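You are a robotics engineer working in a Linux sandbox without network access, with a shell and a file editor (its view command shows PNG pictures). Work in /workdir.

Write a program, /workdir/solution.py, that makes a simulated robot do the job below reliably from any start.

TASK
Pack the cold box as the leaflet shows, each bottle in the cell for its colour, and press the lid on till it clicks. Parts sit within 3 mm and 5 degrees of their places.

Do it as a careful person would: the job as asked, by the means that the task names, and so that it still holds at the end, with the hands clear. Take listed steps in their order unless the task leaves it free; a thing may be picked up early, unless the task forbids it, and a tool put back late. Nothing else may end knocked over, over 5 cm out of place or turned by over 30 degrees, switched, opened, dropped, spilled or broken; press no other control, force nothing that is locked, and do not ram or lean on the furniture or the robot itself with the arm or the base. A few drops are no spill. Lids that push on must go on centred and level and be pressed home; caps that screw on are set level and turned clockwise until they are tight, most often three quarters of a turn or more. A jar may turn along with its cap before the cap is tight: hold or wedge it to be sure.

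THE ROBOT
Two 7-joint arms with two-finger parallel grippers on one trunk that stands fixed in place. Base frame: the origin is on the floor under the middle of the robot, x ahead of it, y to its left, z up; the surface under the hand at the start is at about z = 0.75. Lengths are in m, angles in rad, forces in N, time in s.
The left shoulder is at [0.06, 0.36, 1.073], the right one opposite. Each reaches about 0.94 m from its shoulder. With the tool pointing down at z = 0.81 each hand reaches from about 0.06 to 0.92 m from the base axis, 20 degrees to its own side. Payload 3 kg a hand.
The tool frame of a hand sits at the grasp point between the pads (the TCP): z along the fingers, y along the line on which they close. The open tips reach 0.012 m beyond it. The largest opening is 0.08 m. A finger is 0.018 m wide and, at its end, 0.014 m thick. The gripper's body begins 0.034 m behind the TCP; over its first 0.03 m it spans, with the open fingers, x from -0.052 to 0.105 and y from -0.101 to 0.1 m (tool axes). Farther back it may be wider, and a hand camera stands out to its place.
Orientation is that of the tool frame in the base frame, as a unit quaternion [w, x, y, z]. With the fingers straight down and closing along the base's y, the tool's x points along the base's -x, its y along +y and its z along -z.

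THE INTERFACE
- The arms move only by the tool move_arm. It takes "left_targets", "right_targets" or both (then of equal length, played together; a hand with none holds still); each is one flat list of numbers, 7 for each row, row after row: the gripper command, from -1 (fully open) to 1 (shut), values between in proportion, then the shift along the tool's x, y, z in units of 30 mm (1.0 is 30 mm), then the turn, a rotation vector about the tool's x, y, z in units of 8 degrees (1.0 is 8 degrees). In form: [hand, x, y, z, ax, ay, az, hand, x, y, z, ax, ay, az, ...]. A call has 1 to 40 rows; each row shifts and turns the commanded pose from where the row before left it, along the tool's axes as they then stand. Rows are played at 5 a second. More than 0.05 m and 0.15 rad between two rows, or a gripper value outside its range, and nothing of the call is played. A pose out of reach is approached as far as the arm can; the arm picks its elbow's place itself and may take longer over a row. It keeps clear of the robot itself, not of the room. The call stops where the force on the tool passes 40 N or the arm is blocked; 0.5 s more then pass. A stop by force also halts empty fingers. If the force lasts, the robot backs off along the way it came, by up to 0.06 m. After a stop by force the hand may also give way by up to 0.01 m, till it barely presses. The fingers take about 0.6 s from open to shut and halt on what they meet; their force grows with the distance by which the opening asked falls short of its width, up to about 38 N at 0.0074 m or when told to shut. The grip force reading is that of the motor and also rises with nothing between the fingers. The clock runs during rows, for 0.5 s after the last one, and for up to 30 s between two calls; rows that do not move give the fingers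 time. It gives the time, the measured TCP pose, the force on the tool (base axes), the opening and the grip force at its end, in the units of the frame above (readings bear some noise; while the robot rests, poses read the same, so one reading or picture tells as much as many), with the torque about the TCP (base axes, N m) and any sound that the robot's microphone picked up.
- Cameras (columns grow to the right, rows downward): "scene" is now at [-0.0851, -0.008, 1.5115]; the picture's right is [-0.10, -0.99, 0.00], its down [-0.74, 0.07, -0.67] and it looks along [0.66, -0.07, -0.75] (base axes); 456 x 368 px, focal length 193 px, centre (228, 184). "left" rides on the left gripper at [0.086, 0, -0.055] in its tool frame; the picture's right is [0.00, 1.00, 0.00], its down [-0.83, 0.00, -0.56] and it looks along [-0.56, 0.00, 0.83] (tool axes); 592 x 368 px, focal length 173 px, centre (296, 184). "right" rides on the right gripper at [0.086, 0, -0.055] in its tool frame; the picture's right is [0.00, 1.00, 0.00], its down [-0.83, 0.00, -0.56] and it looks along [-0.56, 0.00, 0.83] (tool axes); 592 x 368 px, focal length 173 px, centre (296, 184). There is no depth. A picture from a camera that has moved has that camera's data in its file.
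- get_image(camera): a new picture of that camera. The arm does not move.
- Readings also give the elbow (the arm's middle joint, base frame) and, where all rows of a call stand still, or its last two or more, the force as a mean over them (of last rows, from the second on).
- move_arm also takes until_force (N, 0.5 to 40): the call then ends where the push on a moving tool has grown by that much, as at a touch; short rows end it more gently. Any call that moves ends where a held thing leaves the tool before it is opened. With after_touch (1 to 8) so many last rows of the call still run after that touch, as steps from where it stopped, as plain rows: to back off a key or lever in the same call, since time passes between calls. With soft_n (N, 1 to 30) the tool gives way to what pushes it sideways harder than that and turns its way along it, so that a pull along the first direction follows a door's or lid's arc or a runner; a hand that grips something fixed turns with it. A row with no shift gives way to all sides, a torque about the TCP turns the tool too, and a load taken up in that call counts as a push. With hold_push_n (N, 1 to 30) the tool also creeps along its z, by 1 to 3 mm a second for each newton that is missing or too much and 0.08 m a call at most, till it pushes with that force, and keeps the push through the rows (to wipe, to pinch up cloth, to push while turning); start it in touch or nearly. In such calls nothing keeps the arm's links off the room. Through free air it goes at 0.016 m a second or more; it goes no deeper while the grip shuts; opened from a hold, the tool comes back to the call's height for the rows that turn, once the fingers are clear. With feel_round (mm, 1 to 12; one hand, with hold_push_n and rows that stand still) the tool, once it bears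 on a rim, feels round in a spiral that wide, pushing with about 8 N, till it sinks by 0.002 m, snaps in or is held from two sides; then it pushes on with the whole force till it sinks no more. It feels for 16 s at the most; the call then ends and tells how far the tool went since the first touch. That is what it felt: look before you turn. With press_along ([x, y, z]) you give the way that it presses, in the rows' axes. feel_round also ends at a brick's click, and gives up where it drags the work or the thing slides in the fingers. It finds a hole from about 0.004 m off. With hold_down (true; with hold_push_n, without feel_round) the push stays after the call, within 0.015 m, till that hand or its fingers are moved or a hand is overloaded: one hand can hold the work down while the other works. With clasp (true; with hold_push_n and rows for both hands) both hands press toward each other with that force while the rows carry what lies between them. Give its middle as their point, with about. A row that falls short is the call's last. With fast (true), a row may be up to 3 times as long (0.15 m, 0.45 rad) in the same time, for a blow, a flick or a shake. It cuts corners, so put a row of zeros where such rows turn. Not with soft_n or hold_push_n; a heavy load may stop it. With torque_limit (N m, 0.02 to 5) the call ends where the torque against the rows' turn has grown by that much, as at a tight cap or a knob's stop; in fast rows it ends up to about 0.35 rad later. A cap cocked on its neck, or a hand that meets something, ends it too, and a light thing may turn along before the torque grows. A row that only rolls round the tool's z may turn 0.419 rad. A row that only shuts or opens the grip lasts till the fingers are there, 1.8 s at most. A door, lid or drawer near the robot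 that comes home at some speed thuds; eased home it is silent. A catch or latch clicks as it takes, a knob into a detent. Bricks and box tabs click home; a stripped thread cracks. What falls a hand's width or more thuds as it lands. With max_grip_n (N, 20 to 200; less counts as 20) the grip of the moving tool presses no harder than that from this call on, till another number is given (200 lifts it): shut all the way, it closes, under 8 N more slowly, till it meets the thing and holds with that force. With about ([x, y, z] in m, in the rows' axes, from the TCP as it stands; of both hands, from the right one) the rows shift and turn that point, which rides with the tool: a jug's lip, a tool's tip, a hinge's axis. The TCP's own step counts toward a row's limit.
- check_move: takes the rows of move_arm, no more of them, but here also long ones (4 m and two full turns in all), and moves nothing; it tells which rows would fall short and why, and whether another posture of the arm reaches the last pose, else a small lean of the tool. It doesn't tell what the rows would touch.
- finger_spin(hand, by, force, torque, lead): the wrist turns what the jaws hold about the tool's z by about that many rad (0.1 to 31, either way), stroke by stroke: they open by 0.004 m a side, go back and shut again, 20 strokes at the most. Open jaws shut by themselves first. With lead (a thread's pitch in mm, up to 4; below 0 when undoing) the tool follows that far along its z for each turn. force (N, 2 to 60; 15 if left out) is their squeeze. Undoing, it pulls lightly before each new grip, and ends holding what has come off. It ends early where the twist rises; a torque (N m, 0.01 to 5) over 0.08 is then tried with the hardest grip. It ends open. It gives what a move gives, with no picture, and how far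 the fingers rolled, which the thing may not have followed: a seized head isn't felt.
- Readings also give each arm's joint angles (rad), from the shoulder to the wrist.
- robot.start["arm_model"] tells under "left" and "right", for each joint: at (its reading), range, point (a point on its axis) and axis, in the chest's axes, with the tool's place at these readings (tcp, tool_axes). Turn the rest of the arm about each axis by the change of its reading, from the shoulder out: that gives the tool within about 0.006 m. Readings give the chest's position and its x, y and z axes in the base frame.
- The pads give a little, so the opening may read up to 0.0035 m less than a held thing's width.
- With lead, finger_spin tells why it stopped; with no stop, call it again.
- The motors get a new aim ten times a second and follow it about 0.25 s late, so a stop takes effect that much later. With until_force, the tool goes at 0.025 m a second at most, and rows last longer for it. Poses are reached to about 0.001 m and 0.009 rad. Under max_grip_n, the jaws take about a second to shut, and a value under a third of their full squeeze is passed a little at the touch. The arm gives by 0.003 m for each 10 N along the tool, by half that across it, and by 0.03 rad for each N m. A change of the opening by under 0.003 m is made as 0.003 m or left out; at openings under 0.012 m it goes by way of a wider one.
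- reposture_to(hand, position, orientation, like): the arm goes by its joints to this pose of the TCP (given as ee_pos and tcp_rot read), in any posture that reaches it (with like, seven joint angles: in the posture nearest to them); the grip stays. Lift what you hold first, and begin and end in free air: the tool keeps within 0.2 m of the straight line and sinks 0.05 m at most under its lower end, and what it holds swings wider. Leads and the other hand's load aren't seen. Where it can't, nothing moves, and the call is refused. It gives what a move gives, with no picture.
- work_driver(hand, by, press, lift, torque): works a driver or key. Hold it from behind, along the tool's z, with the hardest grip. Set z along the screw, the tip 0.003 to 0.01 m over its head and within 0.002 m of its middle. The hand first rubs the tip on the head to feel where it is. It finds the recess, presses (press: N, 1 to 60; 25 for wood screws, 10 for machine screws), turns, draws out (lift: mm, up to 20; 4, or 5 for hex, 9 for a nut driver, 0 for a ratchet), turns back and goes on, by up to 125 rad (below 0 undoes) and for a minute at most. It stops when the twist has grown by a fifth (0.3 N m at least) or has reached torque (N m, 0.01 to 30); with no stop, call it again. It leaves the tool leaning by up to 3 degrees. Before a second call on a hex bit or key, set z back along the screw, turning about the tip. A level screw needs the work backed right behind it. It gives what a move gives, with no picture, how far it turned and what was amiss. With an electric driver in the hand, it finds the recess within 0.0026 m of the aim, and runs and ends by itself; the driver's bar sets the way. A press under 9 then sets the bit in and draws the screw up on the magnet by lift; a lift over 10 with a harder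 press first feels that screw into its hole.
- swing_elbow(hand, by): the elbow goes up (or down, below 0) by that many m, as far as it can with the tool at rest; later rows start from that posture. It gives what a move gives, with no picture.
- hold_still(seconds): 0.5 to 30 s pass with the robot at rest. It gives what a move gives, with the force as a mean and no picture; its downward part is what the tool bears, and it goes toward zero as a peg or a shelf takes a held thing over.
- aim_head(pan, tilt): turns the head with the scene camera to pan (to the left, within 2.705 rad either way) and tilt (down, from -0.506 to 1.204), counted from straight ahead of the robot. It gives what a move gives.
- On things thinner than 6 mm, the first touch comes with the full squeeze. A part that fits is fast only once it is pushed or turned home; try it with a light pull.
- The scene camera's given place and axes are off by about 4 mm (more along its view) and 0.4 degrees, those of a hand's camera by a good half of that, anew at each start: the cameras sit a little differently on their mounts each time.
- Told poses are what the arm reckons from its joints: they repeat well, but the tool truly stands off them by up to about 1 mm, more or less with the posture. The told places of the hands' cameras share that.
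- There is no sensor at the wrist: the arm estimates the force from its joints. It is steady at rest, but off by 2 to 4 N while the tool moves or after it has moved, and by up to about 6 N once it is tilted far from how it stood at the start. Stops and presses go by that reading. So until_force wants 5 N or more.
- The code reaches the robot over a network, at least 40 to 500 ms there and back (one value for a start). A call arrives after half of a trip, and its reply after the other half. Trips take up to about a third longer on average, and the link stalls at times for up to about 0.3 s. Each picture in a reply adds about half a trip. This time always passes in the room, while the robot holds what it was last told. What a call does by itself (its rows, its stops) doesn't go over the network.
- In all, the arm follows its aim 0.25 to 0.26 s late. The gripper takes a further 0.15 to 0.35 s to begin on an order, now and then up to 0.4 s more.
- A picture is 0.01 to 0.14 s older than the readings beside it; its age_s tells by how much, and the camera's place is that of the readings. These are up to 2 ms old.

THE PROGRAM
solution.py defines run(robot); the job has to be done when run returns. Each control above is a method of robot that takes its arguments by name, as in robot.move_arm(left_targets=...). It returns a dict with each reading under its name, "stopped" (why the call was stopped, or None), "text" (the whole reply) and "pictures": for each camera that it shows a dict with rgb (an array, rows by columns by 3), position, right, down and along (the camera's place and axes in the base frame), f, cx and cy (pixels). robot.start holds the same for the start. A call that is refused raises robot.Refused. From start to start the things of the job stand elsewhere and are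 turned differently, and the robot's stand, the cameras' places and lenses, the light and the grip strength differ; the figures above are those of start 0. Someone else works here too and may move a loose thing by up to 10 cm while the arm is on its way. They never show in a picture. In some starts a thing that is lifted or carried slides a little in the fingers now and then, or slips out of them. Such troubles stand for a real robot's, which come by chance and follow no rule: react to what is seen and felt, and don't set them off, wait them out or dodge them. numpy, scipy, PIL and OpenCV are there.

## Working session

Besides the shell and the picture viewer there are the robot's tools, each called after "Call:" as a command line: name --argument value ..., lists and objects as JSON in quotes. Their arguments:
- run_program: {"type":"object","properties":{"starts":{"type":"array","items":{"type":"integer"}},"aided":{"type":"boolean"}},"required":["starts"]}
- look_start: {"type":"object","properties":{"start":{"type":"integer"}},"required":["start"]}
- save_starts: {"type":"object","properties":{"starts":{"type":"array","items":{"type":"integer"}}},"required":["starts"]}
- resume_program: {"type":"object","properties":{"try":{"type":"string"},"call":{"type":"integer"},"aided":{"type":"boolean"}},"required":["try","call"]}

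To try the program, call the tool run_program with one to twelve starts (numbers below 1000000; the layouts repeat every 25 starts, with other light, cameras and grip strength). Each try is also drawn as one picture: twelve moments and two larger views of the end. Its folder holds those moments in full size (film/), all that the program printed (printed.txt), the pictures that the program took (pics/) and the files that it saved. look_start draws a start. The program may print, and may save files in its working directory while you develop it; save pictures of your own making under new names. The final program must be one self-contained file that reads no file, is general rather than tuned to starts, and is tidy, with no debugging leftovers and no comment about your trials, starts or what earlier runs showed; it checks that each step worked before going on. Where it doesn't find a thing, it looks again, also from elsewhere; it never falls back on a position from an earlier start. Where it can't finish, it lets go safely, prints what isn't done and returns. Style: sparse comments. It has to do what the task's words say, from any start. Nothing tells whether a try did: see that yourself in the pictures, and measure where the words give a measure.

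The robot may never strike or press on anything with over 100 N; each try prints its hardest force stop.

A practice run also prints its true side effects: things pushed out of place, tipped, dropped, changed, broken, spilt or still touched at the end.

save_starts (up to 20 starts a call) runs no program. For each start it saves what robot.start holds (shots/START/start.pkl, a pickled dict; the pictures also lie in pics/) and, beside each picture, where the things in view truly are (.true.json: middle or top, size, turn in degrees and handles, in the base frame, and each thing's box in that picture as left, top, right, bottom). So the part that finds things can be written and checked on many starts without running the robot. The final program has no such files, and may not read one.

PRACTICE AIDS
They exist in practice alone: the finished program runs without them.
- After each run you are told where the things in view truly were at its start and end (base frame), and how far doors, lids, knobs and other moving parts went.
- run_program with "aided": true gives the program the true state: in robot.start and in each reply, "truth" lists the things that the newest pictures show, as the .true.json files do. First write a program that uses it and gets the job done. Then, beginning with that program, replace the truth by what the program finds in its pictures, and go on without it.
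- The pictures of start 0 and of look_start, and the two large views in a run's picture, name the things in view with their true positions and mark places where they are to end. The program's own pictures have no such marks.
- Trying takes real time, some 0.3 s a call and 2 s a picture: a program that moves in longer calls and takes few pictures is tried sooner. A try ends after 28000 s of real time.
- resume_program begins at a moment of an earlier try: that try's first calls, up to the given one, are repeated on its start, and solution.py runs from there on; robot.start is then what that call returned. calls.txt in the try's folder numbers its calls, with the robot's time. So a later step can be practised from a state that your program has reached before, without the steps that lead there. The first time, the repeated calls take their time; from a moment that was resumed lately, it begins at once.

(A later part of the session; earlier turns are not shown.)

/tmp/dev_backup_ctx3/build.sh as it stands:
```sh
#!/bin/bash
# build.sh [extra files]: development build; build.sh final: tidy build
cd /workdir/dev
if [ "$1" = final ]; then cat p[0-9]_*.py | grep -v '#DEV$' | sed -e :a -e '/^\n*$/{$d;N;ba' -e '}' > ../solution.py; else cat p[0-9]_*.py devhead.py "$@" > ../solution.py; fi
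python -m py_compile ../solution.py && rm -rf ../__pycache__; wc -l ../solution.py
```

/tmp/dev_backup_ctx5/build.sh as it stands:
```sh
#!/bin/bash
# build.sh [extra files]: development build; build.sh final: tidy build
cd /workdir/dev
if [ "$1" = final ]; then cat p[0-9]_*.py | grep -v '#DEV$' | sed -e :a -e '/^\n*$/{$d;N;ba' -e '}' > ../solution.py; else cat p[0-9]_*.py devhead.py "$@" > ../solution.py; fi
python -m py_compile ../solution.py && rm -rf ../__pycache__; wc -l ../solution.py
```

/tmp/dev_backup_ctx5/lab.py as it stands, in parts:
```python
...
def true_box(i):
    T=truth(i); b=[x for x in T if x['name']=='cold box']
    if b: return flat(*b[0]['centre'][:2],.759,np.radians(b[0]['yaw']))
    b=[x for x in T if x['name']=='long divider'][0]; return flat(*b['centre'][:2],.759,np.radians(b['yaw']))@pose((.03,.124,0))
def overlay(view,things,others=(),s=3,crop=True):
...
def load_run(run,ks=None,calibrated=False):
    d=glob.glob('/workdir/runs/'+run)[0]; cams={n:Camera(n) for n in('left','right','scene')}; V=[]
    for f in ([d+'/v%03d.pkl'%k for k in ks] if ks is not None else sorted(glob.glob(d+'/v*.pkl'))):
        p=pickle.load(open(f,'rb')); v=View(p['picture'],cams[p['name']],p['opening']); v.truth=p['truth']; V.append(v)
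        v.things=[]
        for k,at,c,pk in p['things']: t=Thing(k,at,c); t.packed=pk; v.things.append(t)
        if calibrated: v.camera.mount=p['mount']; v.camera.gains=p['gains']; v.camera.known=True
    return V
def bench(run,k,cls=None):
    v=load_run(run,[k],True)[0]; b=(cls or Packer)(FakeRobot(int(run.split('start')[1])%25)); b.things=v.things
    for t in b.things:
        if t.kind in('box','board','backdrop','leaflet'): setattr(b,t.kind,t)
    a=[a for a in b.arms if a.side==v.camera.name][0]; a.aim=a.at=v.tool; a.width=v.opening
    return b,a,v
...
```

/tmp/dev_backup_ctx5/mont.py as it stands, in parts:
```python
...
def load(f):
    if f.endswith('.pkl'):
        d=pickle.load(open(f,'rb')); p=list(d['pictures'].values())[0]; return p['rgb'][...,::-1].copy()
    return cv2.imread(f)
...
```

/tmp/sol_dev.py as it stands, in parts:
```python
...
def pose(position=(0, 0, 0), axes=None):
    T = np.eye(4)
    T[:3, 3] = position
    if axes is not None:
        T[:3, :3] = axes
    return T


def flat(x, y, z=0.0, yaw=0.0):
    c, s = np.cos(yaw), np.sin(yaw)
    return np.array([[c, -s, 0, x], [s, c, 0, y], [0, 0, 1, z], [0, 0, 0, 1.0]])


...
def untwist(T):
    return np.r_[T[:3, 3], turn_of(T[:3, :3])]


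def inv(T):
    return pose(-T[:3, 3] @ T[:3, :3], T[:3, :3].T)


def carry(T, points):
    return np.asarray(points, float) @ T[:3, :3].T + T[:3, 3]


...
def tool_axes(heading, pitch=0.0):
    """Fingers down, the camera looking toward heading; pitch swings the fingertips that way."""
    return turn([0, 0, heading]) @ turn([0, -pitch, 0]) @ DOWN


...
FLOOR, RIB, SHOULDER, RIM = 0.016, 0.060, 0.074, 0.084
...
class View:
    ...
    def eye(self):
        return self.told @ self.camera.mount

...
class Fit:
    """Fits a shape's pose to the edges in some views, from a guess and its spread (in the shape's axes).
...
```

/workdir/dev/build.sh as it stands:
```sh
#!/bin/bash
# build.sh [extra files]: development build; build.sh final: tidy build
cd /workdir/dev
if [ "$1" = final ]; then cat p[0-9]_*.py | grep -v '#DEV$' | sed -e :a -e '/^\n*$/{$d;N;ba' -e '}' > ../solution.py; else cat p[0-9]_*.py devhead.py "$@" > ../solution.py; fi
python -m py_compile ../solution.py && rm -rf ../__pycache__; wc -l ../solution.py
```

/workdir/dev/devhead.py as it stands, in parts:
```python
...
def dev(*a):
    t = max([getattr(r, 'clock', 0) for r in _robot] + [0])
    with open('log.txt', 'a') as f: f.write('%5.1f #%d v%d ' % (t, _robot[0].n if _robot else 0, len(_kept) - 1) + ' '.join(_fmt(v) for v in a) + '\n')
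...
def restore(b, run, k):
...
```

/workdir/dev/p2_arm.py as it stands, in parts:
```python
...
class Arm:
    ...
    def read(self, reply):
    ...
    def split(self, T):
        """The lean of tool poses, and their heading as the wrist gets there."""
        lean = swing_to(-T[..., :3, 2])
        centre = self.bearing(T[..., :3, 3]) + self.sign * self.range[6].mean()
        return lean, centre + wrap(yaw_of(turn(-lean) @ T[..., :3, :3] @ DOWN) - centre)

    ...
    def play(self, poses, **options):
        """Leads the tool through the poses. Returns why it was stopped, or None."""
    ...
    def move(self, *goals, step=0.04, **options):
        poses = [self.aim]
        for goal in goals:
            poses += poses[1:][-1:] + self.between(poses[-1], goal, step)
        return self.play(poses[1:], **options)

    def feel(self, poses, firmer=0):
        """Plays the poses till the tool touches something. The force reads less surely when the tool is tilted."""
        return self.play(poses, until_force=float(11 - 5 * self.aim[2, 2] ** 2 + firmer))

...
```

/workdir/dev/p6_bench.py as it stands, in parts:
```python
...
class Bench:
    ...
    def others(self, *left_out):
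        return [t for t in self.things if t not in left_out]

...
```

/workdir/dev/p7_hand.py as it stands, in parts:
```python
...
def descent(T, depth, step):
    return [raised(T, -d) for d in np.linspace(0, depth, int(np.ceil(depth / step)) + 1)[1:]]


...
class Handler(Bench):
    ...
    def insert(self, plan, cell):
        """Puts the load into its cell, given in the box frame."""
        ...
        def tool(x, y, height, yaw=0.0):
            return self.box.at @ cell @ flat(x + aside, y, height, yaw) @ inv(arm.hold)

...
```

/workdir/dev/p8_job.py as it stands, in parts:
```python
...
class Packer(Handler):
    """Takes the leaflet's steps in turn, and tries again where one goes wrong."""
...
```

```bash
cd /workdir/dev; cat p3_see.py
```

```text
# ---------------------------------------------------------------- pictures

class Camera:
    """What has been learnt of a camera: how it sits on its mount, and its colour cast."""

    def __init__(self, name):
        self.name = name
        self.mount = np.eye(4)
        self.gains = np.ones(3, np.float32)
        self.known = False


MOUNT_SPREAD = [0.002, 0.002, 0.0045, 0.004, 0.004, 0.004]


def ramp(value, low, high):
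    return np.clip((value - low) / (high - low), 0, 1)


# Middle and half-width of the hue, and the least saturation.
HUES = {'pink': (338, 17, 0.36), 'green': (122, 26, 0.36), 'yellow': (45, 10, 0.70), 'blue': (208, 16, 0.50),
        'orange': (17, 10, 0.68), 'wood': (35, 13, 0.28)}
FLAVOURS = ('pink', 'green', 'yellow')


class View:
    def __init__(self, picture, camera, opening=None):
        axes = np.array([picture['right'], picture['down'], picture['along']], float).T
        self.told = pose(picture['position'], Rotation.from_matrix(axes).as_matrix())
        self.camera, self.opening = camera, opening
        self.f, self.centre = picture['f'], np.array([picture['cx'], picture['cy']])
        self.rgb = cv2.GaussianBlur(np.asarray(picture['rgb'])[..., :3].astype(np.float32), (0, 0), 0.5)
        self.size = np.array(self.rgb.shape[1::-1])
        self.tool = None if opening is None else self.told @ inv(EYE)
        self.usable = np.ones(self.rgb.shape[:2], np.float32)
        if opening is not None:
            self.usable[int(self.centre[1] + 0.76 * self.f):] = 0
            for side in (1, -1):
                for part in (FINGER[:, 2] > -0.01, FINGER[:, 2] < 0):
                    points = np.vstack([FINGER[part], FINGER[part] - (0, 0, 0.008)]) + (0, opening / 2, 0)
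                    pixels = self.pixels(carry(inv(EYE), points * (1, side, 1)))
                    cv2.fillConvexPoly(self.usable, cv2.convexHull(pixels.round().astype(np.int32)), 0)
            self.usable = cv2.erode(self.usable, np.ones((13, 13)))
        self.usable[:3] = self.usable[-3:] = self.usable[:, :3] = self.usable[:, -3:] = 0

    @property
    def eye(self):
        return self.told @ self.camera.mount

    def pixels(self, local):
        ahead = local[..., 2:] > 0.02
        return np.where(ahead, self.centre + self.f * local[..., :2] / np.maximum(local[..., 2:], 0.02), -99.0)

    def project(self, points):
        return self.pixels(carry(inv(self.eye), points))

    @staticmethod
    def sample(image, pixels, method=cv2.INTER_LINEAR):
        spots = (pixels.reshape(-1, 2) - 0.5).astype(np.float32)
        count = len(spots)
        spots = np.vstack([spots, np.zeros((-count % 512 + 512, 2), np.float32)]).reshape(-1, 512, 2)
        values = cv2.remap(image, spots, None, method).reshape(-1, *image.shape[2:])
        return values[:count].reshape(pixels.shape[:-1] + image.shape[2:])

    def colours(self, pale=1.0):
        """For each colour a picture that runs from 0 to 1 where that colour shows."""
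        hue, saturation, value = cv2.split(cv2.cvtColor(self.rgb * self.camera.gains / 255, cv2.COLOR_RGB2HSV))
        lit = ramp(value, 0.05, 0.12) * self.usable
        maps = {name: lit * ramp(saturation / pale, least - 0.08, least + 0.04)
                * ramp(np.abs((hue - middle + 180) % 360 - 180), width + 3, width - 3)
                for name, (middle, width, least) in HUES.items()}
        maps['wood'] *= 1 - maps['yellow']
        maps['white'] = self.usable * ramp(saturation, 0.3, 0.2) * ramp(value, 0.25, 0.4)
        return maps

    def slopes(self, pixels, normals, reach, greys=1.0):
        """How fast the picture changes along each normal, in half pixels to just beyond reach; and the peaks."""
        steps = np.arange(-reach - 1.5, reach + 1.51, 0.5)
        across = pixels[:, None] + steps[:, None] * normals[:, None]
        along = normals[:, None, ::-1] * (1, -1)
        profile = sum(self.sample(self.rgb, across + k * along, cv2.INTER_CUBIC) for k in (-1.3, 0, 1.3)) / 3
        profile = (2 - greys) * (profile - (1 - greys) * profile.mean(2, keepdims=True))
        slope = np.linalg.norm(profile[:, 2:] - profile[:, :-2], axis=2)
        return slope, (slope[:, 1:-1] >= slope[:, :-2]) & (slope[:, 1:-1] > slope[:, 2:])

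    def find_edges(self, pixels, normals, reach, greys=1.0):
        """The offset along each normal to the likeliest edge within reach, and that edge's strength."""
        slope, peak = self.slopes(pixels, normals, reach, greys)
        steps = np.arange(-reach - 0.5, reach + 0.51, 0.5)
        merit = peak * np.sqrt(slope[:, 1:-1]) * np.exp(-0.5 * (steps / (0.7 * reach)) ** 2)
        row, best = np.arange(len(pixels)), merit.argmax(1)
        a, b, c = slope[row, best], slope[row, best + 1], slope[row, best + 2]
        return steps[best] + 0.25 * (a - c) / np.minimum(a - 2 * b + c, -1e-6), b * (merit.max(1) > 0)


def visible_edges(view, eye, shape, at, others):
    """Points on the shape's edges that the view shows, with their pixels and normals."""
    local = inv(eye) @ at
    seen_from = inv(local)[:3, 3]
    lines = shape.edges(seen_from)
    span = np.linalg.norm(lines[:, 1] - lines[:, 0], axis=1)
    spacing = max(0.002, 3 * np.linalg.norm(seen_from - shape.middle) / view.f)
    counts = np.maximum(np.where(span > 0.008, shape.fewest, 1), span / spacing).astype(int)
    lines = np.repeat(lines, counts, axis=0)
    share = np.concatenate([(np.arange(n) + 0.5) / n for n in counts] + [np.zeros(0)])[:, None]
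    points = lines[:, 0] + share * (lines[:, 1] - lines[:, 0])
    pixels = view.pixels(carry(local, points))
    along = view.pixels(carry(local, points + 1e-4 * unit(lines[:, 1] - lines[:, 0]))) - pixels
    keep = (view.sample(view.usable, pixels) > 0.99) & (np.linalg.norm(along, axis=1) > 1e-3)
    keep[keep] = ~hidden(seen_from, points[keep], shape.solids, -shape.shrink)
    for other in others:
        if keep.any():
            grown = -0.001 if other.kind in ('board', 'leaflet') else 0.0012
            keep[keep] = ~hidden(eye[:3, 3], carry(at, points[keep]), other.solids(), grown)
    return points[keep], pixels[keep], unit(along[keep])[:, ::-1] * (1, -1)


def worth(strength):
    return 0.6 * ramp(strength, 2.5, 7) + 0.4 * ramp(strength, 7, 25)


def best_shift(edges, effects):
    """A search over the unknowns, counted in their spreads, for the values that put most points on edges.

    Each row of edges marks the edges along one point's normal; effects tell how the unknowns move it.
    """
    random = np.random.default_rng(0)
    _, sizes, ways = np.linalg.svd(effects / np.sqrt(len(effects)), full_matrices=False)
    ways, sizes = ways[sizes > 0.15], sizes[sizes > 0.15]
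    moves = (2 * ways @ effects.T).astype(np.float32)
    rows, last = np.arange(len(edges)) * edges.shape[1], edges.shape[1] - 1
    trials = random.normal(size=(3000, len(ways))) * random.uniform(0.3, 1.3, (3000, 1))
    for blur, kept in ((1.5, 40), (1.2, 24), (1.0, 12), (0.8, 6), (0.7, 3), (0.6, 1)):
        table = np.zeros_like(edges)
        for k in range(-int(5 * blur), int(5 * blur) + 1):
            np.maximum(table, np.roll(edges, k, 1) * np.exp(-0.5 * (k / 2 / blur) ** 2), out=table)
        table[:, [0, -1]] = 0
        spots = np.clip(trials.astype(np.float32) @ moves + last / 2 + 0.5, 0, last).astype(int)
        scores = table.ravel()[rows + spots].sum(1) - 0.7 * (trials ** 2).sum(1)
        best = trials[np.argsort(-scores)[:kept]]
        steps = random.normal(size=(1200 // kept, *best.shape)) * np.minimum(0.5, 0.5 * blur / sizes)
        trials = np.vstack([best, *(best + steps)])
    return best[0] @ ways


class Fit:
    """Fits a shape's pose to the edges in some views, from a guess and its spread (in the shape's axes).

    Given the pose as each view alone shows it (apart), it also fits the mount of the views' camera.
    """

    def __init__(self, shape, guess, spread, views, others=(), jitter=0.0004, apart=None, pivot=None):
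        self.shape, self.guess, self.views, self.apart = shape, guess, views, apart
        self.pivot = shape.middle if pivot is None else pivot
        self.others = solid(others)
        sigma = [*spread, *(MOUNT_SPREAD if apart else [0] * 6)]
        for view in views:
            known = view.camera.known or apart
            sigma += [jitter] * 3 + [2 * jitter] * 3 if known else MOUNT_SPREAD
        sigma = np.array(sigma + [shape.stoutness]) + 1e-7
        self.x = np.zeros(len(sigma))
        if apart:
            self.x[12:-1] = np.concatenate([untwist(inv(v.told) @ guess @ inv(T) @ v.eye) for v, T in zip(views, apart)])
        else:
            self.search(sigma)
        for reach in (2.5, 2, 1.5, 1.5):
            H, g, hits = np.diag(sigma ** -2), -self.x / sigma ** 2, dict.fromkeys(views, np.zeros((2, 0)))
            for view, pixels, normals, J in self.samples():
                offset, strength = view.find_edges(pixels, normals, reach, self.shape.greys)
                weight = ramp(strength, 2, 14) / (1 + (offset / (0.3 * reach)) ** 2) / 0.6 ** 2
                H += J.T @ (J * weight[:, None])
                g += J.T @ (weight * offset)
                hits[view] = np.array([ramp(strength, 2.5, 6), worth(strength)]) * ramp(np.abs(offset), 1.0, 0.6)
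            self.x += np.linalg.solve(H, g)
        self.at, self.moved, self.mount = self.placed(), self.x[:6], twist(self.x[6:12])
        self.doubt = np.sqrt(np.diag(np.linalg.inv(H)))[:6]
        self.matches = [found.sum() / (len(found) + 5) for found, _ in hits.values()]
        hits = np.hstack([np.zeros((2, 0)), *hits.values()])
        self.count = hits.shape[1]
        self.match = hits[0].sum() / (self.count + 5)
        self.merit = hits[1].sum() - 0.3 * self.count - 0.5 * np.sum((self.moved / sigma[:6]) ** 2)

    def placed(self):
        centre = pose(self.pivot)
        return self.guess @ centre @ twist(self.x[:6]) @ inv(centre)

    def samples(self):
        """For each view: edge pixels, their normals, and how the unknowns move them along these."""
        at = self.placed()
        for k, view in enumerate(self.views):
            own = slice(12 + 6 * k, 18 + 6 * k)
            eye = (view.told if self.apart else view.eye) @ twist(self.x[6:12] + self.x[own])
            points, pixels, normals = visible_edges(view, eye, self.shape, at, self.others)
            if len(points) > 3:
                local = inv(eye) @ at
                seen = carry(local, points)
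                a = np.c_[normals, -(normals * seen[:, :2]).sum(1) / seen[:, 2]] * view.f / seen[:, 2:]
                J = np.zeros((len(points), len(self.x)))
                J[:, :3] = a @ (inv(eye) @ self.guess)[:3, :3]
                J[:, 3:6] = np.cross(points - self.pivot, a @ local[:3, :3])
                J[:, 6:12] = J[:, own] = -np.c_[a, np.cross(seen, a)]
                J[:, -1] = (a @ local[:3, :3] * self.shape.outward(points)).sum(1)
                yield view, pixels + self.x[-1] * J[:, -1:] * normals, normals, J

    def search(self, sigma):
        samples = list(self.samples())
        if samples:
            effects = np.vstack([J for *_, J in samples]) * sigma
            reach = int(np.clip(3 * np.percentile(np.linalg.norm(effects, axis=1), 80), 4, 30))
            slopes = [view.slopes(pixels, normals, reach, self.shape.greys) for view, pixels, normals, _ in samples]
            edges = np.vstack([peak * worth(slope[:, 1:-1]) for slope, peak in slopes])
            thin = len(edges) // 300 + 1
            self.x += sigma * best_shift(edges[::thin], effects[::thin])


def best_fit(shape, guesses, spread, views, others=(), **options):
    return max((Fit(shape, guess, spread, views, others, **options) for guess in guesses), key=lambda f: f.merit)


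class Plane:
    """A level grid of cells, for finding things by their look from above."""

    def __init__(self, frame, x0, x1, y0, y1, cell):
        self.frame, self.cell = frame, cell
        self.x, self.y = np.meshgrid(np.arange(x0, x1, cell), np.arange(y0, y1, cell))

    def points(self, z):
        return carry(self.frame, np.stack([self.x, self.y, np.full_like(self.x, z)], -1))

    def match(self, layer, spots, yaw):
        """For each cell, the layer's mean over the spots when they are turned by yaw and put there."""
        cells = np.round(np.asarray(spots)[:, :2] @ turn([0, 0, yaw])[:2, :2].T / self.cell).astype(int)
        half = np.abs(cells).max(0)
        kernel = np.zeros(2 * half[::-1] + 1, np.float32)
        np.add.at(kernel, (cells[:, 1] + half[1], cells[:, 0] + half[0]), 1 / len(cells))
        return cv2.filter2D(layer.astype(np.float32), -1, kernel, borderType=cv2.BORDER_CONSTANT)

    def peaks(self, scores, yaws, z, count, apart):
        """The best poses in a stack of scores, one layer for each yaw."""
        scores, found = np.array(scores), []
        for _ in range(count):
            k, i, j = np.unravel_index(scores.argmax(), scores.shape)
            found.append((scores[k, i, j], self.frame @ flat(self.x[i, j], self.y[i, j], z, yaws[k])))
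            near = np.hypot(self.x - self.x[i, j], self.y - self.y[i, j]) < apart
            for m in np.flatnonzero(np.abs(wrap(np.array(yaws) - yaws[k])) < 0.15):
                scores[m][near] = -9
        return found


def patch(x0, x1, y0, y1, step=0.01):
    return np.array(list(itertools.product(np.arange(x0, x1 + 1e-6, step), np.arange(y0, y1 + 1e-6, step))))


def find_board(views, table):
    """Likely places of the box, from the colours of the packing board and of what stands on it."""
    plane = Plane(np.eye(4), -0.2, 1.5, -1.2, 1.4, 0.008)
    maps = [view.colours() for view in views]

    def layer(colour, z):
        pixels = [view.project(plane.points(table + BOARD_THICK + z)) for view in views]
        shows = sum(View.sample(m[colour], p) for m, p in zip(maps, pixels))
        return shows / (sum(View.sample(v.usable, p) for v, p in zip(views, pixels)) + 0.5)

    x0, x1, y0, y1 = BOARD_SPAN
    packs = [(x, y + d) for name, x, y, _ in HOLDERS if name == 'ice pack' for d in np.linspace(-0.04, 0.04, 9)]
    beyond = np.vstack([patch(x0, x1, y0 - 0.035, y0 - 0.015), patch(x1 + 0.015, x1 + 0.06, y0, y1)])
    wood, blue, white = layer('wood', 0), layer('blue', 0.075) + layer('blue', 0.045), layer('white', 0.075)
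    terms = [(wood, patch(x0 + 0.1, x1 - 0.01, y0 + 0.01, -0.08), 1.0), (wood, beyond, -1.0), (blue, packs, 0.5),
             (blue, np.array(packs) + (0, 0.11), -0.25), (layer('orange', 0.075), [HOLDERS[-1][1:3]], 0.2),
             (white - layer('wood', 0.075), patch(-0.125, 0.125, -0.06, 0.06), 0.7)]
    yaws = np.radians(np.arange(-180, 1, 2.5))
    scores = [sum(w * plane.match(image, spots, yaw) for image, spots, w in terms) for yaw in yaws]
    return plane.peaks(scores, yaws, table + BOARD_THICK, 3, 0.03)
```

```bash
cd /workdir/dev; cat > x.py <<'EOF'
def run(robot):
    r = robot.get_image(camera='left')
    T = r['truth']; T = T['things'] if isinstance(T, dict) else T
    for t in T:
        if t['name'] in ('long divider', 'cold box'): print(t)
    print(r['left_ee_pos'], r['left_tcp_rot'], r['left_ft_force'], r['left_torque'])
    for k in range(8):
        r = robot.move_arm(left_targets=[1, 0, 0, 0.001 / 0.03, 0, 0, 0])
        f = r['left_ft_force'], r['left_torque']
        r = robot.get_image(camera='left')
        T = r['truth']; T = T['things'] if isinstance(T, dict) else T
        print(r['left_ee_pos'], r['left_tcp_rot'], f, [(t['centre'], t['yaw'], t['tilt']) for t in T if t['name'] == 'long divider'])
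EOF
cp x.py ../solution.py
```

```text
(no output)
```

Call:
resume_program --try "048_start109" --call 42 --aided true

```text
start 109: the program crashed; ended at 68 s after 1 calls; force stops 0; side effects: cold long is still touched; picture: runs/049_start109/film.png
truly, at the start (base frame, m): long divider middle [0.672, 0.148, 0.787], turned -135.0 degrees; short divider middle [0.679, 0.233, 0.787], turned -135.0 degrees; short divider middle [0.587, 0.142, 0.787], turned -135.0 degrees; ice pack middle [0.469, -0.023, 0.802], turned -135.0 degrees; ice pack middle [0.412, -0.08, 0.802], turned -135.0 degrees; pink yoghurt bottle middle [0.573, -0.184, 0.805], turned -135.0 degrees; yellow yoghurt bottle middle [0.357, -0.24, 0.771], turned -46.0 degrees; green yoghurt bottle middle [0.359, -0.126, 0.805], turned 82.0 degrees; yellow yoghurt bottle middle [0.627, -0.131, 0.805], turned -135.0 degrees; green yoghurt bottle middle [0.481, -0.305, 0.796], turned -81.0 degrees; pink yoghurt bottle middle [0.535, -0.102, 0.805], turned -34.0 degrees; temperature logger middle [0.54, 0.033, 0.803], turned -135.0 degrees; cold box lid middle [0.892, 0.325, 0.795], turned -160.0 degrees; cold box leaflet middle [0.659, -0.373, 0.883], turned -135.0 degrees; packing board middle [0.695, 0.083, 0.767], turned -135.0 degrees; cold box middle [0.739, 0.039, 0.801], turned -135.0 degrees
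truly, at the end (base frame, m): long divider middle [0.739, 0.041, 0.848], turned -135.0 degrees; short divider middle [0.679, 0.233, 0.787], turned -135.0 degrees; short divider middle [0.587, 0.142, 0.787], turned -135.0 degrees; ice pack middle [0.469, -0.023, 0.802], turned -135.0 degrees; ice pack middle [0.412, -0.08, 0.802], turned -135.0 degrees; pink yoghurt bottle middle [0.573, -0.184, 0.805], turned -135.0 degrees; yellow yoghurt bottle middle [0.357, -0.24, 0.771], turned -46.0 degrees; green yoghurt bottle middle [0.359, -0.126, 0.805], turned 82.0 degrees; yellow yoghurt bottle middle [0.627, -0.131, 0.805], turned -135.0 degrees; green yoghurt bottle middle [0.481, -0.305, 0.796], turned -81.0 degrees; pink yoghurt bottle middle [0.535, -0.102, 0.805], turned -34.0 degrees; cold box lid middle [0.892, 0.325, 0.795], turned -160.0 degrees; cold box middle [0.739, 0.039, 0.801], turned -135.0 degrees; packing board middle [0.695, 0.083, 0.767], turned -135.0 degrees; woven sack middle [1.023, -0.096, 1.122]; cold box leaflet middle [0.659, -0.373, 0.883], turned -135.0 degrees
{'name': 'long divider', 'centre': [0.739, 0.041, 0.848], 'size': [0.166, 0.003, 0.056], 'yaw': -135.0, 'tilt': 0, 'foot_top_z': [0.82, 0.876]}
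{'name': 'cold box', 'centre': [0.739, 0.039, 0.801], 'size': [0.268, 0.133, 0.084], 'yaw': -135.0, 'tilt': 0, 'foot_top_z': [0.759, 0.843]}
Traceback (most recent call last):
  File "solution.py", line 6, in run
    print(r['left_ee_pos'], r['left_tcp_rot'], r['left_ft_force'], r['left_torque'])
          ~^^^^^^^^^^^^^^^
KeyError: 'left_ee_pos'
```

```bash
cd /workdir/dev; cat > t30.py <<'EOF'
from lab import *
run,k=sys.argv[1],int(sys.argv[2])
b,a,v=bench(run,k)
v2=load_run(run,[k+1],True)[0]
box2=[t for t in v2.things if t.kind=='box'][0]
TB=true_box(int(run.split('start')[1]))
print('board-true',untwist(inv(TB)@b.board.at)*1e3); print('box-true',untwist(inv(TB)@box2.at)*1e3); print('mount',untwist(v.camera.mount)*1e3)
d=[t for t in v.things if t.kind=='long divider'][0]
d.at=v.tool@inv(pose((0,0,.052),tool_axes(0,0)))
fit=Fit(b.box.shape,b.board.at,(0.0015,0.0015,0.001,0.003,0.003,0.005),[v],b.others(b.box),jitter=0)
print(fit.match,fit.count,fit.moved*1e3,fit.doubt*1e3)
b.box.at=fit.at
im=overlay(v,[b.box,d],b.things,s=5)
cv2.imwrite('/workdir/v/a.png',np.ascontiguousarray(im))
EOF
python t30.py 048_start109 16; grep calib ../runs/048_start109/log.txt
```

```text
board-true [ 0.62937199 -1.28478367  0.0490103   0.36459035 -0.14349398  1.99581182]
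box-true [-0.86069455 -0.87292744  0.47068041  2.30984786 -2.24693443  3.27020446]
mount [-1.54796896  0.03057819  2.96959134  4.92779883 -5.0112159  -2.16825771]
0.7993034398762212 498 [-1.57515203  0.33285837  0.42333712  1.88128948 -2.09937813  1.27981222] [0.03721384 0.03127465 0.04795548 1.78897908 0.72455599 0.45994461]
 10.8 #7 v2 calib 0.02 0.978 1.5 [-0.9 -0.9 -2.4 4.9 -0.9 0.2]
 10.8 #7 v2 calib 0.0006 0.978 0.049 [-0.9 -1.6 -1.1 4.9 -0.9 0.2]
 40.5 #24 v10 calib 0.02 0.952 1.32 [-1.5 0.6 1.8 4.9 -5.0 -2.2]
 40.5 #24 v10 calib 0.0006 0.952 0.0441 [-1.5 0.0 3.0 4.9 -5.0 -2.2]
```

View /workdir/v/a.png

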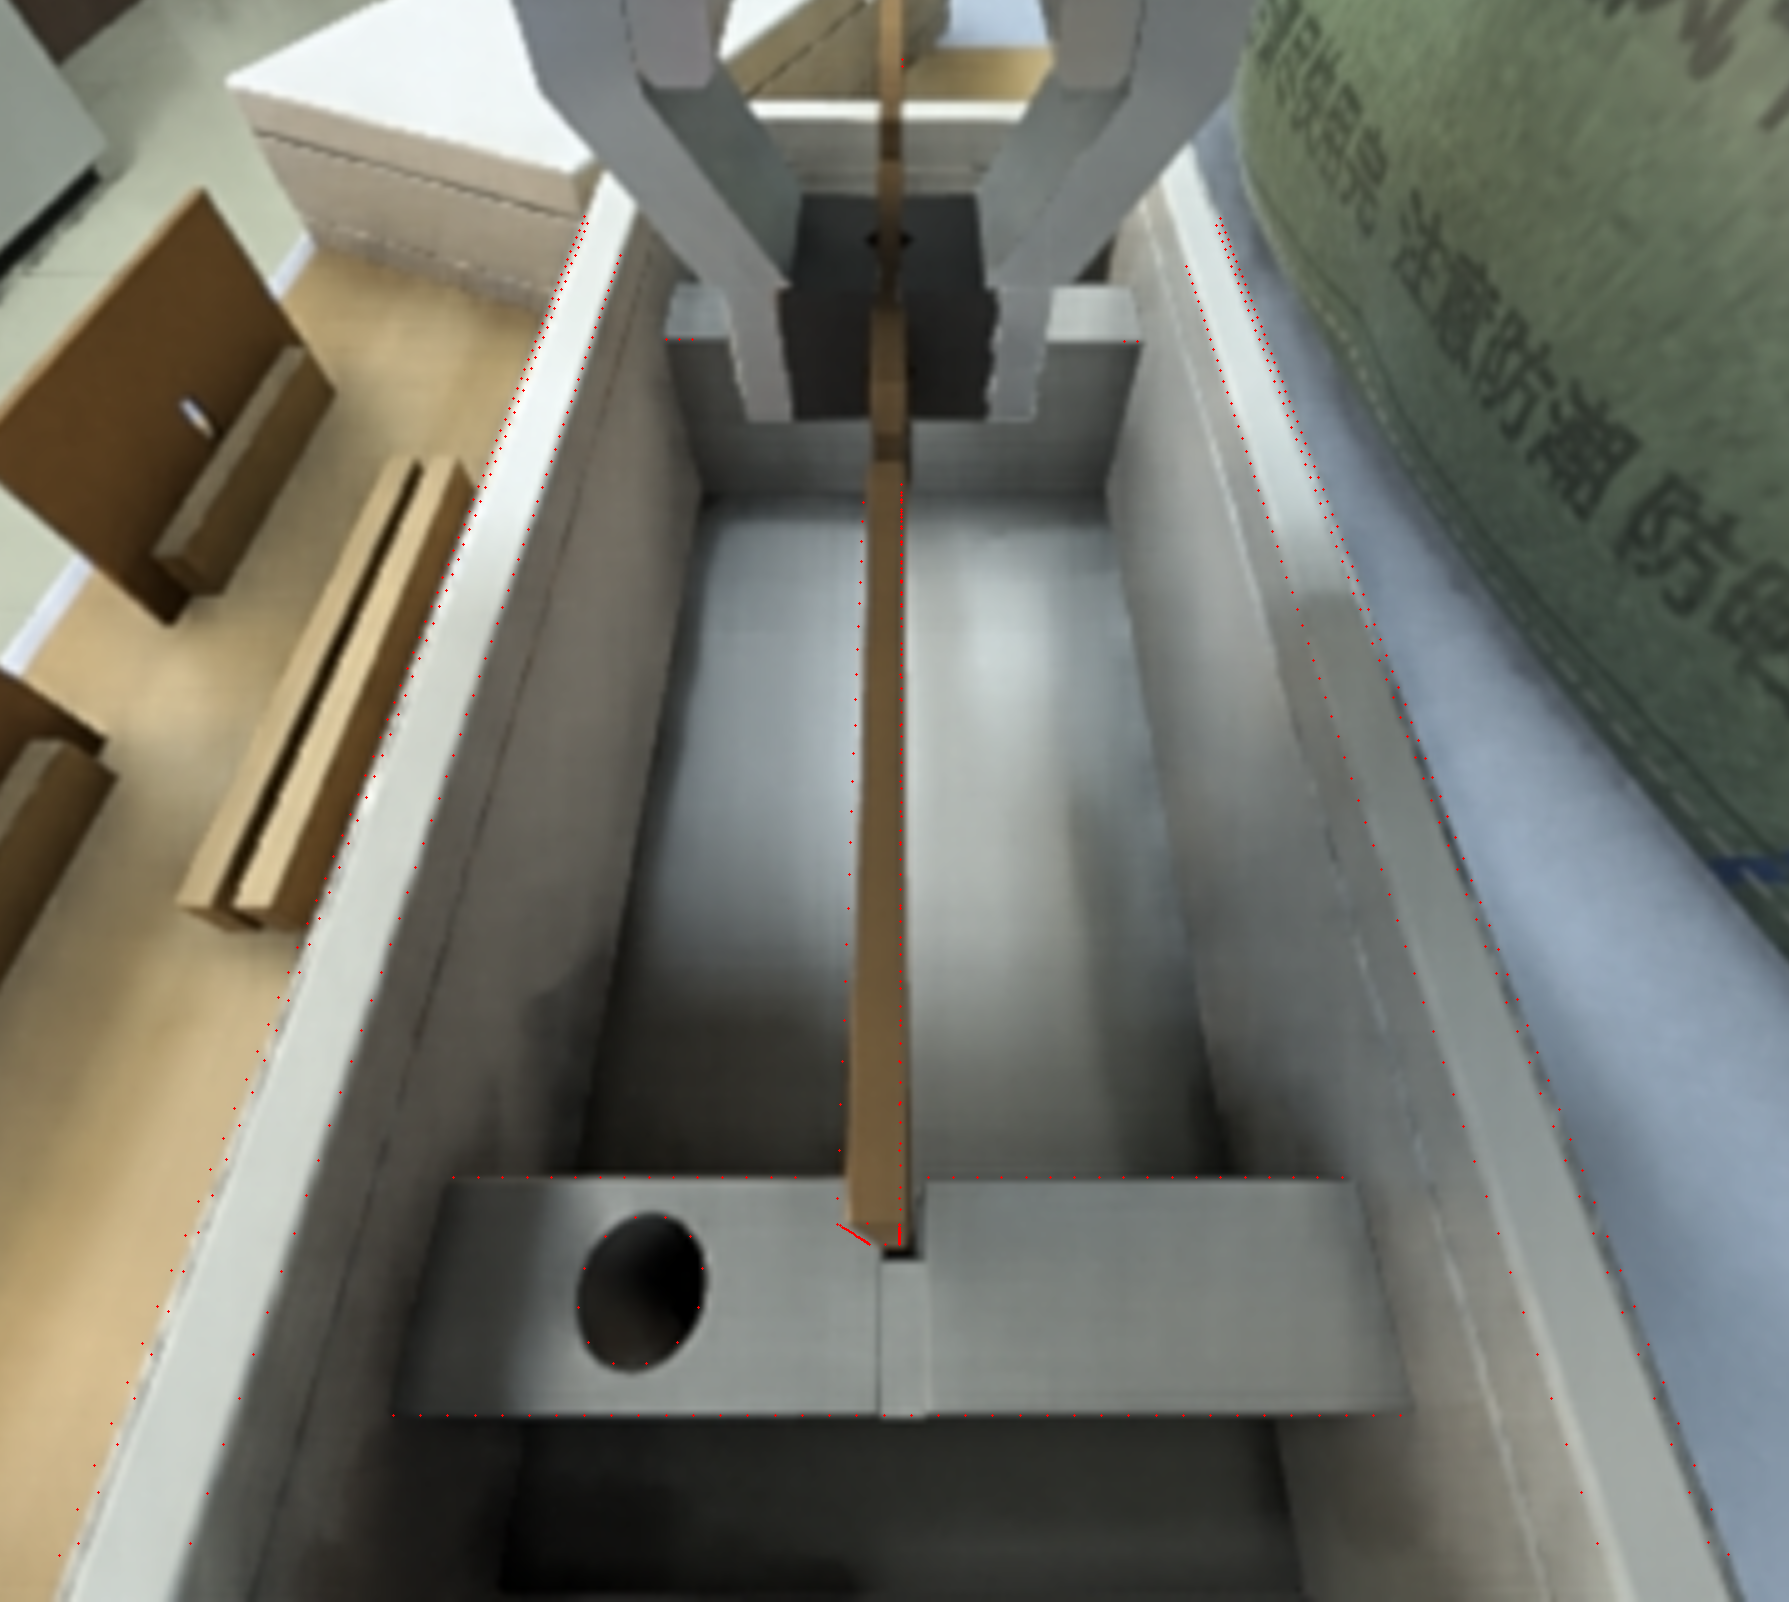

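```bash
cd /workdir/dev; ls ../runs/049_start109/pics | tail -3; python - <<'EOF'
from lab import *
f=sorted(glob.glob('/workdir/runs/049_start109/pics/*left.png'))[-1]
j=json.load(open(f[:-4]+'.json')); print(j)
b,a,v=bench('048_start109',16)
p=dict(rgb=cv2.imread(f)[...,::-1],position=j['position'],right=j['right'],down=j['down'],along=j['along'],f=v.f,cx=v.centre[0],cy=v.centre[1])
w=View(p,v.camera,v.opening)
d=[t for t in v.things if t.kind=='long divider'][0]
hold=inv(pose((0,0,.052),tool_axes(0,0)))
for u in (v,w):
    fit=Fit(b.box.shape,b.board.at,(0.0015,0.0015,0.001,0.003,0.003,0.005),[u],b.others(b.box),jitter=0)
    g=Fit(d.shape,u.tool@hold,(0,.0007,0,.005,0,.005),[u],b.others(d),jitter=0,pivot=inv(hold)[:3,3])
    g2=Fit(d.shape,u.tool@hold,(0.002,.0007,0.0,.005,0,.005),[u],b.others(d),jitter=0,pivot=inv(hold)[:3,3])
    print('box',fit.moved*1e3,'tool',untwist(inv(fit.at)@u.tool@hold)*1e3,'gauged',untwist(inv(fit.at)@g.at)*1e3, g2.moved*1e3,g2.doubt*1e3)
im=cv2.resize(cv2.imread(f)[::-1,::-1][30:330,250:345],None,fx=6,fy=3,interpolation=cv2.INTER_CUBIC)
cv2.imwrite('/workdir/v/a.png',im)
EOF
```

```text
054_left.json
054_left.png
{'position': [0.6782, -0.0196, 0.9281], 'right': [-0.7105, 0.7037, -0.0007], 'down': [0.5827, 0.589, 0.5599], 'along': [0.3943, 0.3974, -0.8286], 'f': 172.9, 'cx': 296.0, 'cy': 184.0, 'age_s': 0.067}
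box [-1.57015924  0.32403986  0.43462162  1.53172342 -2.37586512  1.14433558] tool [   -0.37561304    -1.44205573    65.36150165     0.87840285    -2.10374425 -3140.00577604] gauged [   -0.3765873     -0.8106232     65.3611522      0.87327863     4.76060712 -3140.24341704] [ 0.04048277 -0.41567685 -0.00000002 -4.26312642  0.         -0.54597812] [0.04124674 0.06305521 0.0001     1.0702199  0.0001     0.93051628]
box [-1.33091974  0.64882433  0.49984552  2.71113151 -2.14134698  1.01149868] tool [   -0.48556412    -1.18335498    61.2963756      1.25898387    -3.73703898 -3139.7308641 ] gauged [   -0.48673241    -0.56236357    61.29539586     1.25231263     3.14044678 -3139.60905231] [ 0.02587717 -0.39758226 -0.00000002 -4.32487265  0.          0.01623263] [0.04267292 0.06189287 0.0001     1.06986173 0.0001     0.91199477]
```

```bash
cd /workdir/dev; for d in ../runs/03[0-8]* ../runs/048*; do [ -f $d/log.txt ] && echo "$(basename $d) $(sed -n '/PLAN long/,/PLAN short/p' $d/log.txt | grep -E 'PLAN long|down|too high' | sed -E 's/.*PLAN long divider (.)[a-z]* (\[[^]]*\]) lean ([-0-9]*) skew ([-0-9]*).*/P\1 \3 \4/; s/.*down (\[[^]]*\]) \[[^ ]* [^ ]* ([^ ]*)\] (.).*/\1 \2\3/; s/.*too high/HUNG/' | tr '\n' ' ')"; done | grep ' P' | cut -c1-230
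```

```text
033_start25 Pl 0 180 [0.2 -0.5 27.0] 1.5F 
033_start27 Pr 8 180 [0.2 -0.5 26.5] 1.6F 
033_start28 Pl 0 180 [0.5 0.1 27.3] 1.0F 
033_start29 Pl -8 180 [0.3 -0.1 27.4] 0.3F 
033_start32 Pr 0 180 [-0.6 0.7 27.3] 1.3F 
033_start33 Pl 0 180 [-0.5 -0.1 27.5] -0.3F 
033_start34 Pl 0 180 [0.0 0.1 27.7] -0.8F 
033_start35 Pr 0 180 [-0.2 -0.1 26.9] 0.7F 
033_start36 Pr 8 180 [0.4 0.6 27.3] 0.9F 
033_start37 Pl 0 180 [-0.8 0.2 27.6] 0.4F 
033_start38 Pr 0 180 [-0.4 0.4 27.7] 0.6F 
033_start39 Pr 0 180 [-0.4 -0.0 27.7] 1.5F 
036_start50 Pl 0 180 [0.0 0.2 27.6] 1.2F 
036_start51 Pl 0 180 [-0.2 0.4 27.4] -0.4F 
036_start52 Pr 8 180 [0.7 -0.3 27.3] -0.5F 
036_start54 Pl -8 180 [0.5 -0.6 27.7] -1.2F 
036_start55 Pl 0 180 [0.2 0.1 29.7] 5.8F HUNG Pl 0 0 [0.4 0.7 44.8] 3.1T [0.3 -0.8 27.6] 1.3F 
036_start56 Pr 0 180 [-0.1 -0.6 28.0] -0.6F 
036_start57 Pr 0 180 [-0.3 -0.3 26.8] 0.7F 
036_start60 Pr 0 180 [-1.0 -0.3 27.3] 1.1F 
036_start61 Pr 8 180 [0.4 -0.6 26.5] 0.0F 
036_start62 Pl 0 180 [-0.1 0.2 27.0] 1.6F 
037_start75 Pl 0 180 [-0.5 0.2 27.5] -0.1F 
037_start76 Pl 0 180 [-0.5 0.1 26.9] 1.5F 
037_start79 Pl -8 180 [0.5 0.0 27.6] 1.3F 
037_start80 Pl 0 180 [-0.1 -0.6 27.1] 0.4F 
037_start82 Pr 0 180 [-0.3 -0.4 27.2] 0.2F 
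037_start83 Pl 0 180 [-0.3 0.1 27.6] -0.1F 
037_start84 Pl 0 180 [-0.3 -0.6 27.5] 1.2F 
037_start85 Pr 0 180 [0.2 -0.7 30.5] 5.7F HUNG Pr 0 0 [-0.0 1.0 29.7] 6.3F HUNG Pl 0 0 [-0.7 0.7 35.4] 2.3T HUNG Pl 0 180 [0.0 -0.8 42.8] 0.6T [0.3 0.8 41.0] 0.9T [1.1 -1.0 41.3] 1.0T [-0.4 -0.3 28.2] 1.4F 
037_start88 Pr 0 180 [-0.3 -0.2 27.4] 0.4F 
037_start89 Pr 0 180 [-0.1 1.2 27.4] 4.8F 
038_start85 Pr 0 180 [-0.8 -0.1 27.4] 0.7F 
048_start100 Pl 0 180 [0.3 -0.0 27.2] 0.1F 
048_start101 Pl 0 180 [0.7 -0.1 27.6] 1.7F 
048_start103 Pl 0 180 [0.6 -0.1 28.0] 0.6F 
048_start104 Pl 0 180 [0.6 -0.2 27.4] 1.4F 
048_start105 Pl 0 180 [-0.4 0.2 27.7] 1.7F 
048_start108 Pl 0 180 [0.5 0.3 27.7] -1.0F 
048_start109 Pl 0 180 [0.2 0.1 30.7] 5.9F HUNG Pl 0 0 [-0.2 0.2 30.8] 6.4F HUNG Pl 0 0 [-0.1 0.3 41.0] -0.1T [0.2 -0.4 28.6] 1.0F 
048_start110 Pr 0 180 [0.2 -0.3 28.0] 1.7F 
048_start113 Pr 0 180 [0.1 -0.1 28.0] -1.7F 
048_start114 Pr 0 180 [0.9 0.2 27.7] 2.5F 
```

```bash
cd /workdir/dev; cat > x.py <<'EOF'
RUN, K, STEPS_MORE = '048_start109', 17, 1
def wave(n, periods, sway, knots=(0, 0.0012, 0.004, 0.005)):
    depths = np.linspace(-0.0008, 0.005, n)
    sizes = np.interp(depths, knots, (0, 1, 1, 0))[:, None]
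    waves = sizes * np.array(sway) * np.sin(2 * np.pi * np.arange(n)[:, None] / periods)
    return list(np.insert(waves, 2, 0.044 - depths, axis=1))
WAYS = {'old': wave(31, (13, 7.5, 10), (0.0013, 0.0012, 0.02)),
        'n40': wave(40, (10, 6.5, 8), (0.0013, 0.0012, 0.02)),
        'n80': wave(80, (13, 7.5, 10), (0.0016, 0.0016, 0.015), (-0.0003, 0.0012, 0.004, 0.005)),
        'none': wave(12, (13, 7.5, 10), (0, 0, 0))}
def work(self):
    restore(self, RUN, K)
    arm = self.arms[0]; arm.width = 0
    hold = inv(pose((0, 0.0006, 0.052), tool_axes(np.pi, 0)))
    dev('at', untwist(inv(self.box.at @ flat(0, 0, FLOOR)) @ arm.at @ hold) * 1e3)
    def tool(x, y, h, yaw=0): return self.box.at @ flat(x, y, FLOOR + h, yaw) @ inv(hold)
    for ox, oy in [(0, 0), (-1, 0), (1, 0), (0, -1), (0, 1), (-1.8, 0), (1.8, 0), (0, -1.8), (0, 1.8), (-1, -1), (1, 1), (-1, 1), (1, -1)]:
        res = []
        for name, leg in WAYS.items():
            x, y = ox / 1e3, oy / 1e3
            arm.move(tool(x, y, 0.058)); arm.move(tool(x, y, 0.050)); arm.move(tool(x, y, 0.045))
            f0 = arm.force[2]
            st = arm.feel([tool(x + s[0], y + s[1], s[2], s[3]) for s in leg] + ([tool(x, y, 0.038), tool(x, y, 0.037)] if len(leg) < 39 else [])) 
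            if not st and len(leg) >= 39: st = arm.feel([tool(x, y, 0.038), tool(x, y, 0.037)])
            o = untwist(inv(self.box.at @ flat(0, 0, FLOOR)) @ arm.at @ hold)
            tq = np.array(arm.reply['left_torque']) @ self.box.at[:3, :3]
            bad = bool(st) or abs(tq[1]) > 0.25 or arm.force[2] > 4.5
            res.append('%s %s z%.1f f%.1f t%.2f' % (name, 'STOP' if st else 'BAD' if bad else 'ok', o[2] * 1e3, arm.force[2], tq[1]))
            arm.move(tool(x, y, 0.054))
            if bad:
                arm.move(tool(0, 0.008, 0.052)); arm.play(descent(arm.aim, 0.02, 0.001), until_force=14); arm.move(tool(0, 0.008, 0.054))
        dev('R', ox, oy, ' | '.join(res))
    raise SystemExit
Packer.work = work
EOF
./build.sh x.py
```

```text
2299 ../solution.py
```

Call:
resume_program --try "048_start109" --call 41

```text
start 109: the program ran to its end; ended at 835 s after 344 calls; force stops 0; side effects: cold long is still touched; picture: runs/050_start109/film.png
truly, at the start (base frame, m): long divider middle [0.672, 0.148, 0.787], turned -135.0 degrees; short divider middle [0.679, 0.233, 0.787], turned -135.0 degrees; short divider middle [0.587, 0.142, 0.787], turned -135.0 degrees; ice pack middle [0.469, -0.023, 0.802], turned -135.0 degrees; ice pack middle [0.412, -0.08, 0.802], turned -135.0 degrees; pink yoghurt bottle middle [0.573, -0.184, 0.805], turned -135.0 degrees; yellow yoghurt bottle middle [0.357, -0.24, 0.771], turned -46.0 degrees; green yoghurt bottle middle [0.359, -0.126, 0.805], turned 82.0 degrees; yellow yoghurt bottle middle [0.627, -0.131, 0.805], turned -135.0 degrees; green yoghurt bottle middle [0.481, -0.305, 0.796], turned -81.0 degrees; pink yoghurt bottle middle [0.535, -0.102, 0.805], turned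 -34.0 degrees; temperature logger middle [0.54, 0.033, 0.803], turned -135.0 degrees; cold box lid middle [0.892, 0.325, 0.795], turned -160.0 degrees; cold box leaflet middle [0.659, -0.373, 0.883], turned -135.0 degrees; packing board middle [0.695, 0.083, 0.767], turned -135.0 degrees; cold box middle [0.739, 0.039, 0.801], turned -135.0 degrees
truly, at the end (base frame, m): long divider middle [0.734, 0.037, 0.848], turned -135.0 degrees; short divider middle [0.679, 0.233, 0.787], turned -135.0 degrees; short divider middle [0.587, 0.142, 0.787], turned -135.0 degrees; ice pack middle [0.469, -0.023, 0.802], turned -135.0 degrees; ice pack middle [0.412, -0.08, 0.802], turned -135.0 degrees; pink yoghurt bottle middle [0.574, -0.184, 0.805], turned -135.0 degrees; yellow yoghurt bottle middle [0.357, -0.24, 0.771], turned -46.0 degrees; green yoghurt bottle middle [0.359, -0.126, 0.805], turned 82.0 degrees; yellow yoghurt bottle middle [0.627, -0.131, 0.805], turned -135.0 degrees; green yoghurt bottle middle [0.481, -0.305, 0.796], turned -81.0 degrees; pink yoghurt bottle middle [0.535, -0.102, 0.805], turned -34.0 degrees; temperature logger middle [0.54, 0.033, 0.803], turned -135.0 degrees; cold box lid middle [0.892, 0.325, 0.795], turned -160.0 degrees; cold box middle [0.739, 0.04, 0.801], turned -135.0 degrees; packing board middle [0.695, 0.083, 0.767], turned -135.0 degrees; woven sack middle [1.023, -0.096, 1.122]
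```

```bash
cd /workdir/dev; grep -E ' R | at |CRASH' ../runs/050_start109/log.txt | cut -c1-200
```

```text
  0.0 #0 v-1 at [0.3 -1.4 50.4 -2.0 -2.2 1.7]
124.6 #26 v-1 R 0 0 old ok z36.6 f1.2 t-0.02 | n40 ok z38.3 f-1.2 t0.00 | n80 BAD z35.1 f-1.4 t-0.27 | none ok z36.3 f-1.3 t-0.03
182.4 #52 v-1 R -1 0 old BAD z36.6 f-2.3 t-0.32 | n40 ok z39.1 f1.0 t-0.20 | n80 ok z35.7 f-0.3 t-0.08 | none ok z38.3 f3.2 t0.09
233.9 #75 v-1 R 1 0 old ok z36.8 f1.1 t-0.16 | n40 ok z39.0 f-0.3 t-0.02 | n80 ok z35.6 f1.6 t0.24 | none ok z36.6 f0.5 t0.09
285.4 #98 v-1 R 0 -1 old ok z36.3 f0.7 t-0.25 | n40 ok z38.3 f2.5 t-0.22 | n80 ok z36.2 f-0.9 t-0.16 | none ok z36.4 f1.2 t0.06
343.1 #124 v-1 R 0 1 old ok z36.6 f0.5 t-0.11 | n40 BAD z38.6 f-1.1 t-0.32 | n80 ok z35.2 f-0.5 t-0.02 | none ok z36.7 f-0.1 t-0.22
394.7 #147 v-1 R -1.8 0 old ok z38.9 f4.0 t-0.02 | n40 ok z39.6 f2.5 t0.13 | n80 ok z37.7 f3.2 t0.15 | none ok z38.1 f2.9 t0.04
446.8 #170 v-1 R 1.8 0 old ok z36.5 f0.4 t-0.06 | n40 ok z38.3 f0.7 t-0.18 | n80 ok z35.6 f1.9 t-0.24 | none ok z36.4 f1.8 t-0.13
524.6 #205 v-1 R 0 -1.8 old BAD z38.9 f5.8 t-0.42 | n40 BAD z40.0 f3.1 t-0.45 | n80 BAD z37.5 f4.7 t-0.37 | none BAD z38.0 f4.8 t-0.32
576.0 #228 v-1 R 0 1.8 old ok z37.9 f2.4 t-0.14 | n40 ok z39.5 f0.9 t0.02 | n80 ok z37.0 f1.8 t-0.10 | none ok z37.8 f2.7 t-0.25
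654.2 #263 v-1 R -1 -1 old BAD z37.2 f1.8 t-0.25 | n40 BAD z38.8 f-0.1 t-0.30 | n80 BAD z36.3 f2.1 t-0.46 | none STOP z39.2 f3.2 t-0.35
719.6 #292 v-1 R 1 1 old STOP z38.0 f0.6 t-0.13 | n40 ok z39.2 f1.4 t-0.16 | n80 BAD z37.1 f1.6 t-0.36 | none ok z37.8 f2.2 t-0.21
770.8 #315 v-1 R -1 1 old ok z36.9 f1.2 t-0.22 | n40 ok z38.8 f0.5 t-0.04 | n80 ok z36.6 f0.6 t-0.11 | none ok z37.8 f1.3 t-0.12
835.1 #344 v-1 R 1 -1 old ok z37.4 f2.1 t-0.18 | n40 BAD z38.8 f0.8 t-0.27 | n80 BAD z36.0 f2.7 t-0.30 | none ok z37.1 f1.0 t-0.08
```

```bash
cd /workdir/dev; python - <<'EOF'
from lab import *
import re
for run in ('036_start55','037_start85','048_start109'):
    L=open(glob.glob('/workdir/runs/'+run)[0]+'/log.txt').read().split('\n')
    for i,l in enumerate(L):
        if 'too high' in l and 'long' in l:
            k=int(l.split()[2][1:])
            u,v=load_run(run,[k-2,k+1],True)
            d=[t for t in v.things if t.kind=='long divider'][0]; B=[t for t in v.things if t.kind=='box'][0]
            ends=carry(inv(B.at)@d.at,np.array([(-.0827,0,0),(.0827,0,0)]))
            print(run,k,u.camera.name,'camera side x=%.0f'%(carry(inv(B.at),u.eye[:3,3])[0]*1e3),(ends*1e3).round(1).tolist())
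EOF
python - <<'EOF'
import glob,re,numpy as np
X=[]
for f in glob.glob('/workdir/runs/03[3-8]*/log.txt')+glob.glob('/workdir/runs/048*/log.txt'):
    L=open(f).read().split('\n')
    c=[l for l in L if 'check long' in l]; p=[l for l in L if 'PLAN long' in l]
    if len(c)==1:
        m=re.findall(r'\[([^\]]*)\]',c[0]); X.append([float(v) for v in m[0].split()]+[p[0].split()[6]=='left'])
X=np.array(X); print(len(X),X.mean(0).round(2),X.std(0).round(2))
EOF
```

```text
036_start55 18 left camera side x=84 [[85.6, -0.9, 64.5], [-72.6, -0.7, 16.0]]
037_start85 18 right camera side x=85 [[78.5, -4.0, 17.4], [-80.0, -2.6, 64.5]]
037_start85 24 right camera side x=84 [[84.4, -1.1, 63.3], [-74.0, -1.7, 15.7]]
037_start85 30 left camera side x=-85 [[-79.4, 2.5, 12.5], [79.1, 2.8, 59.7]]
048_start109 18 left camera side x=84 [[81.1, -1.5, 13.0], [-77.0, -1.3, 61.4]]
048_start109 25 left camera side x=85 [[79.4, -1.0, 14.3], [-78.9, -2.0, 62.3]]
39 [ 0.01 -0.14  0.34 -0.8   1.26 -0.45  0.54] [0.6  0.59 0.43 6.09 3.24 3.19 0.5 ]
```

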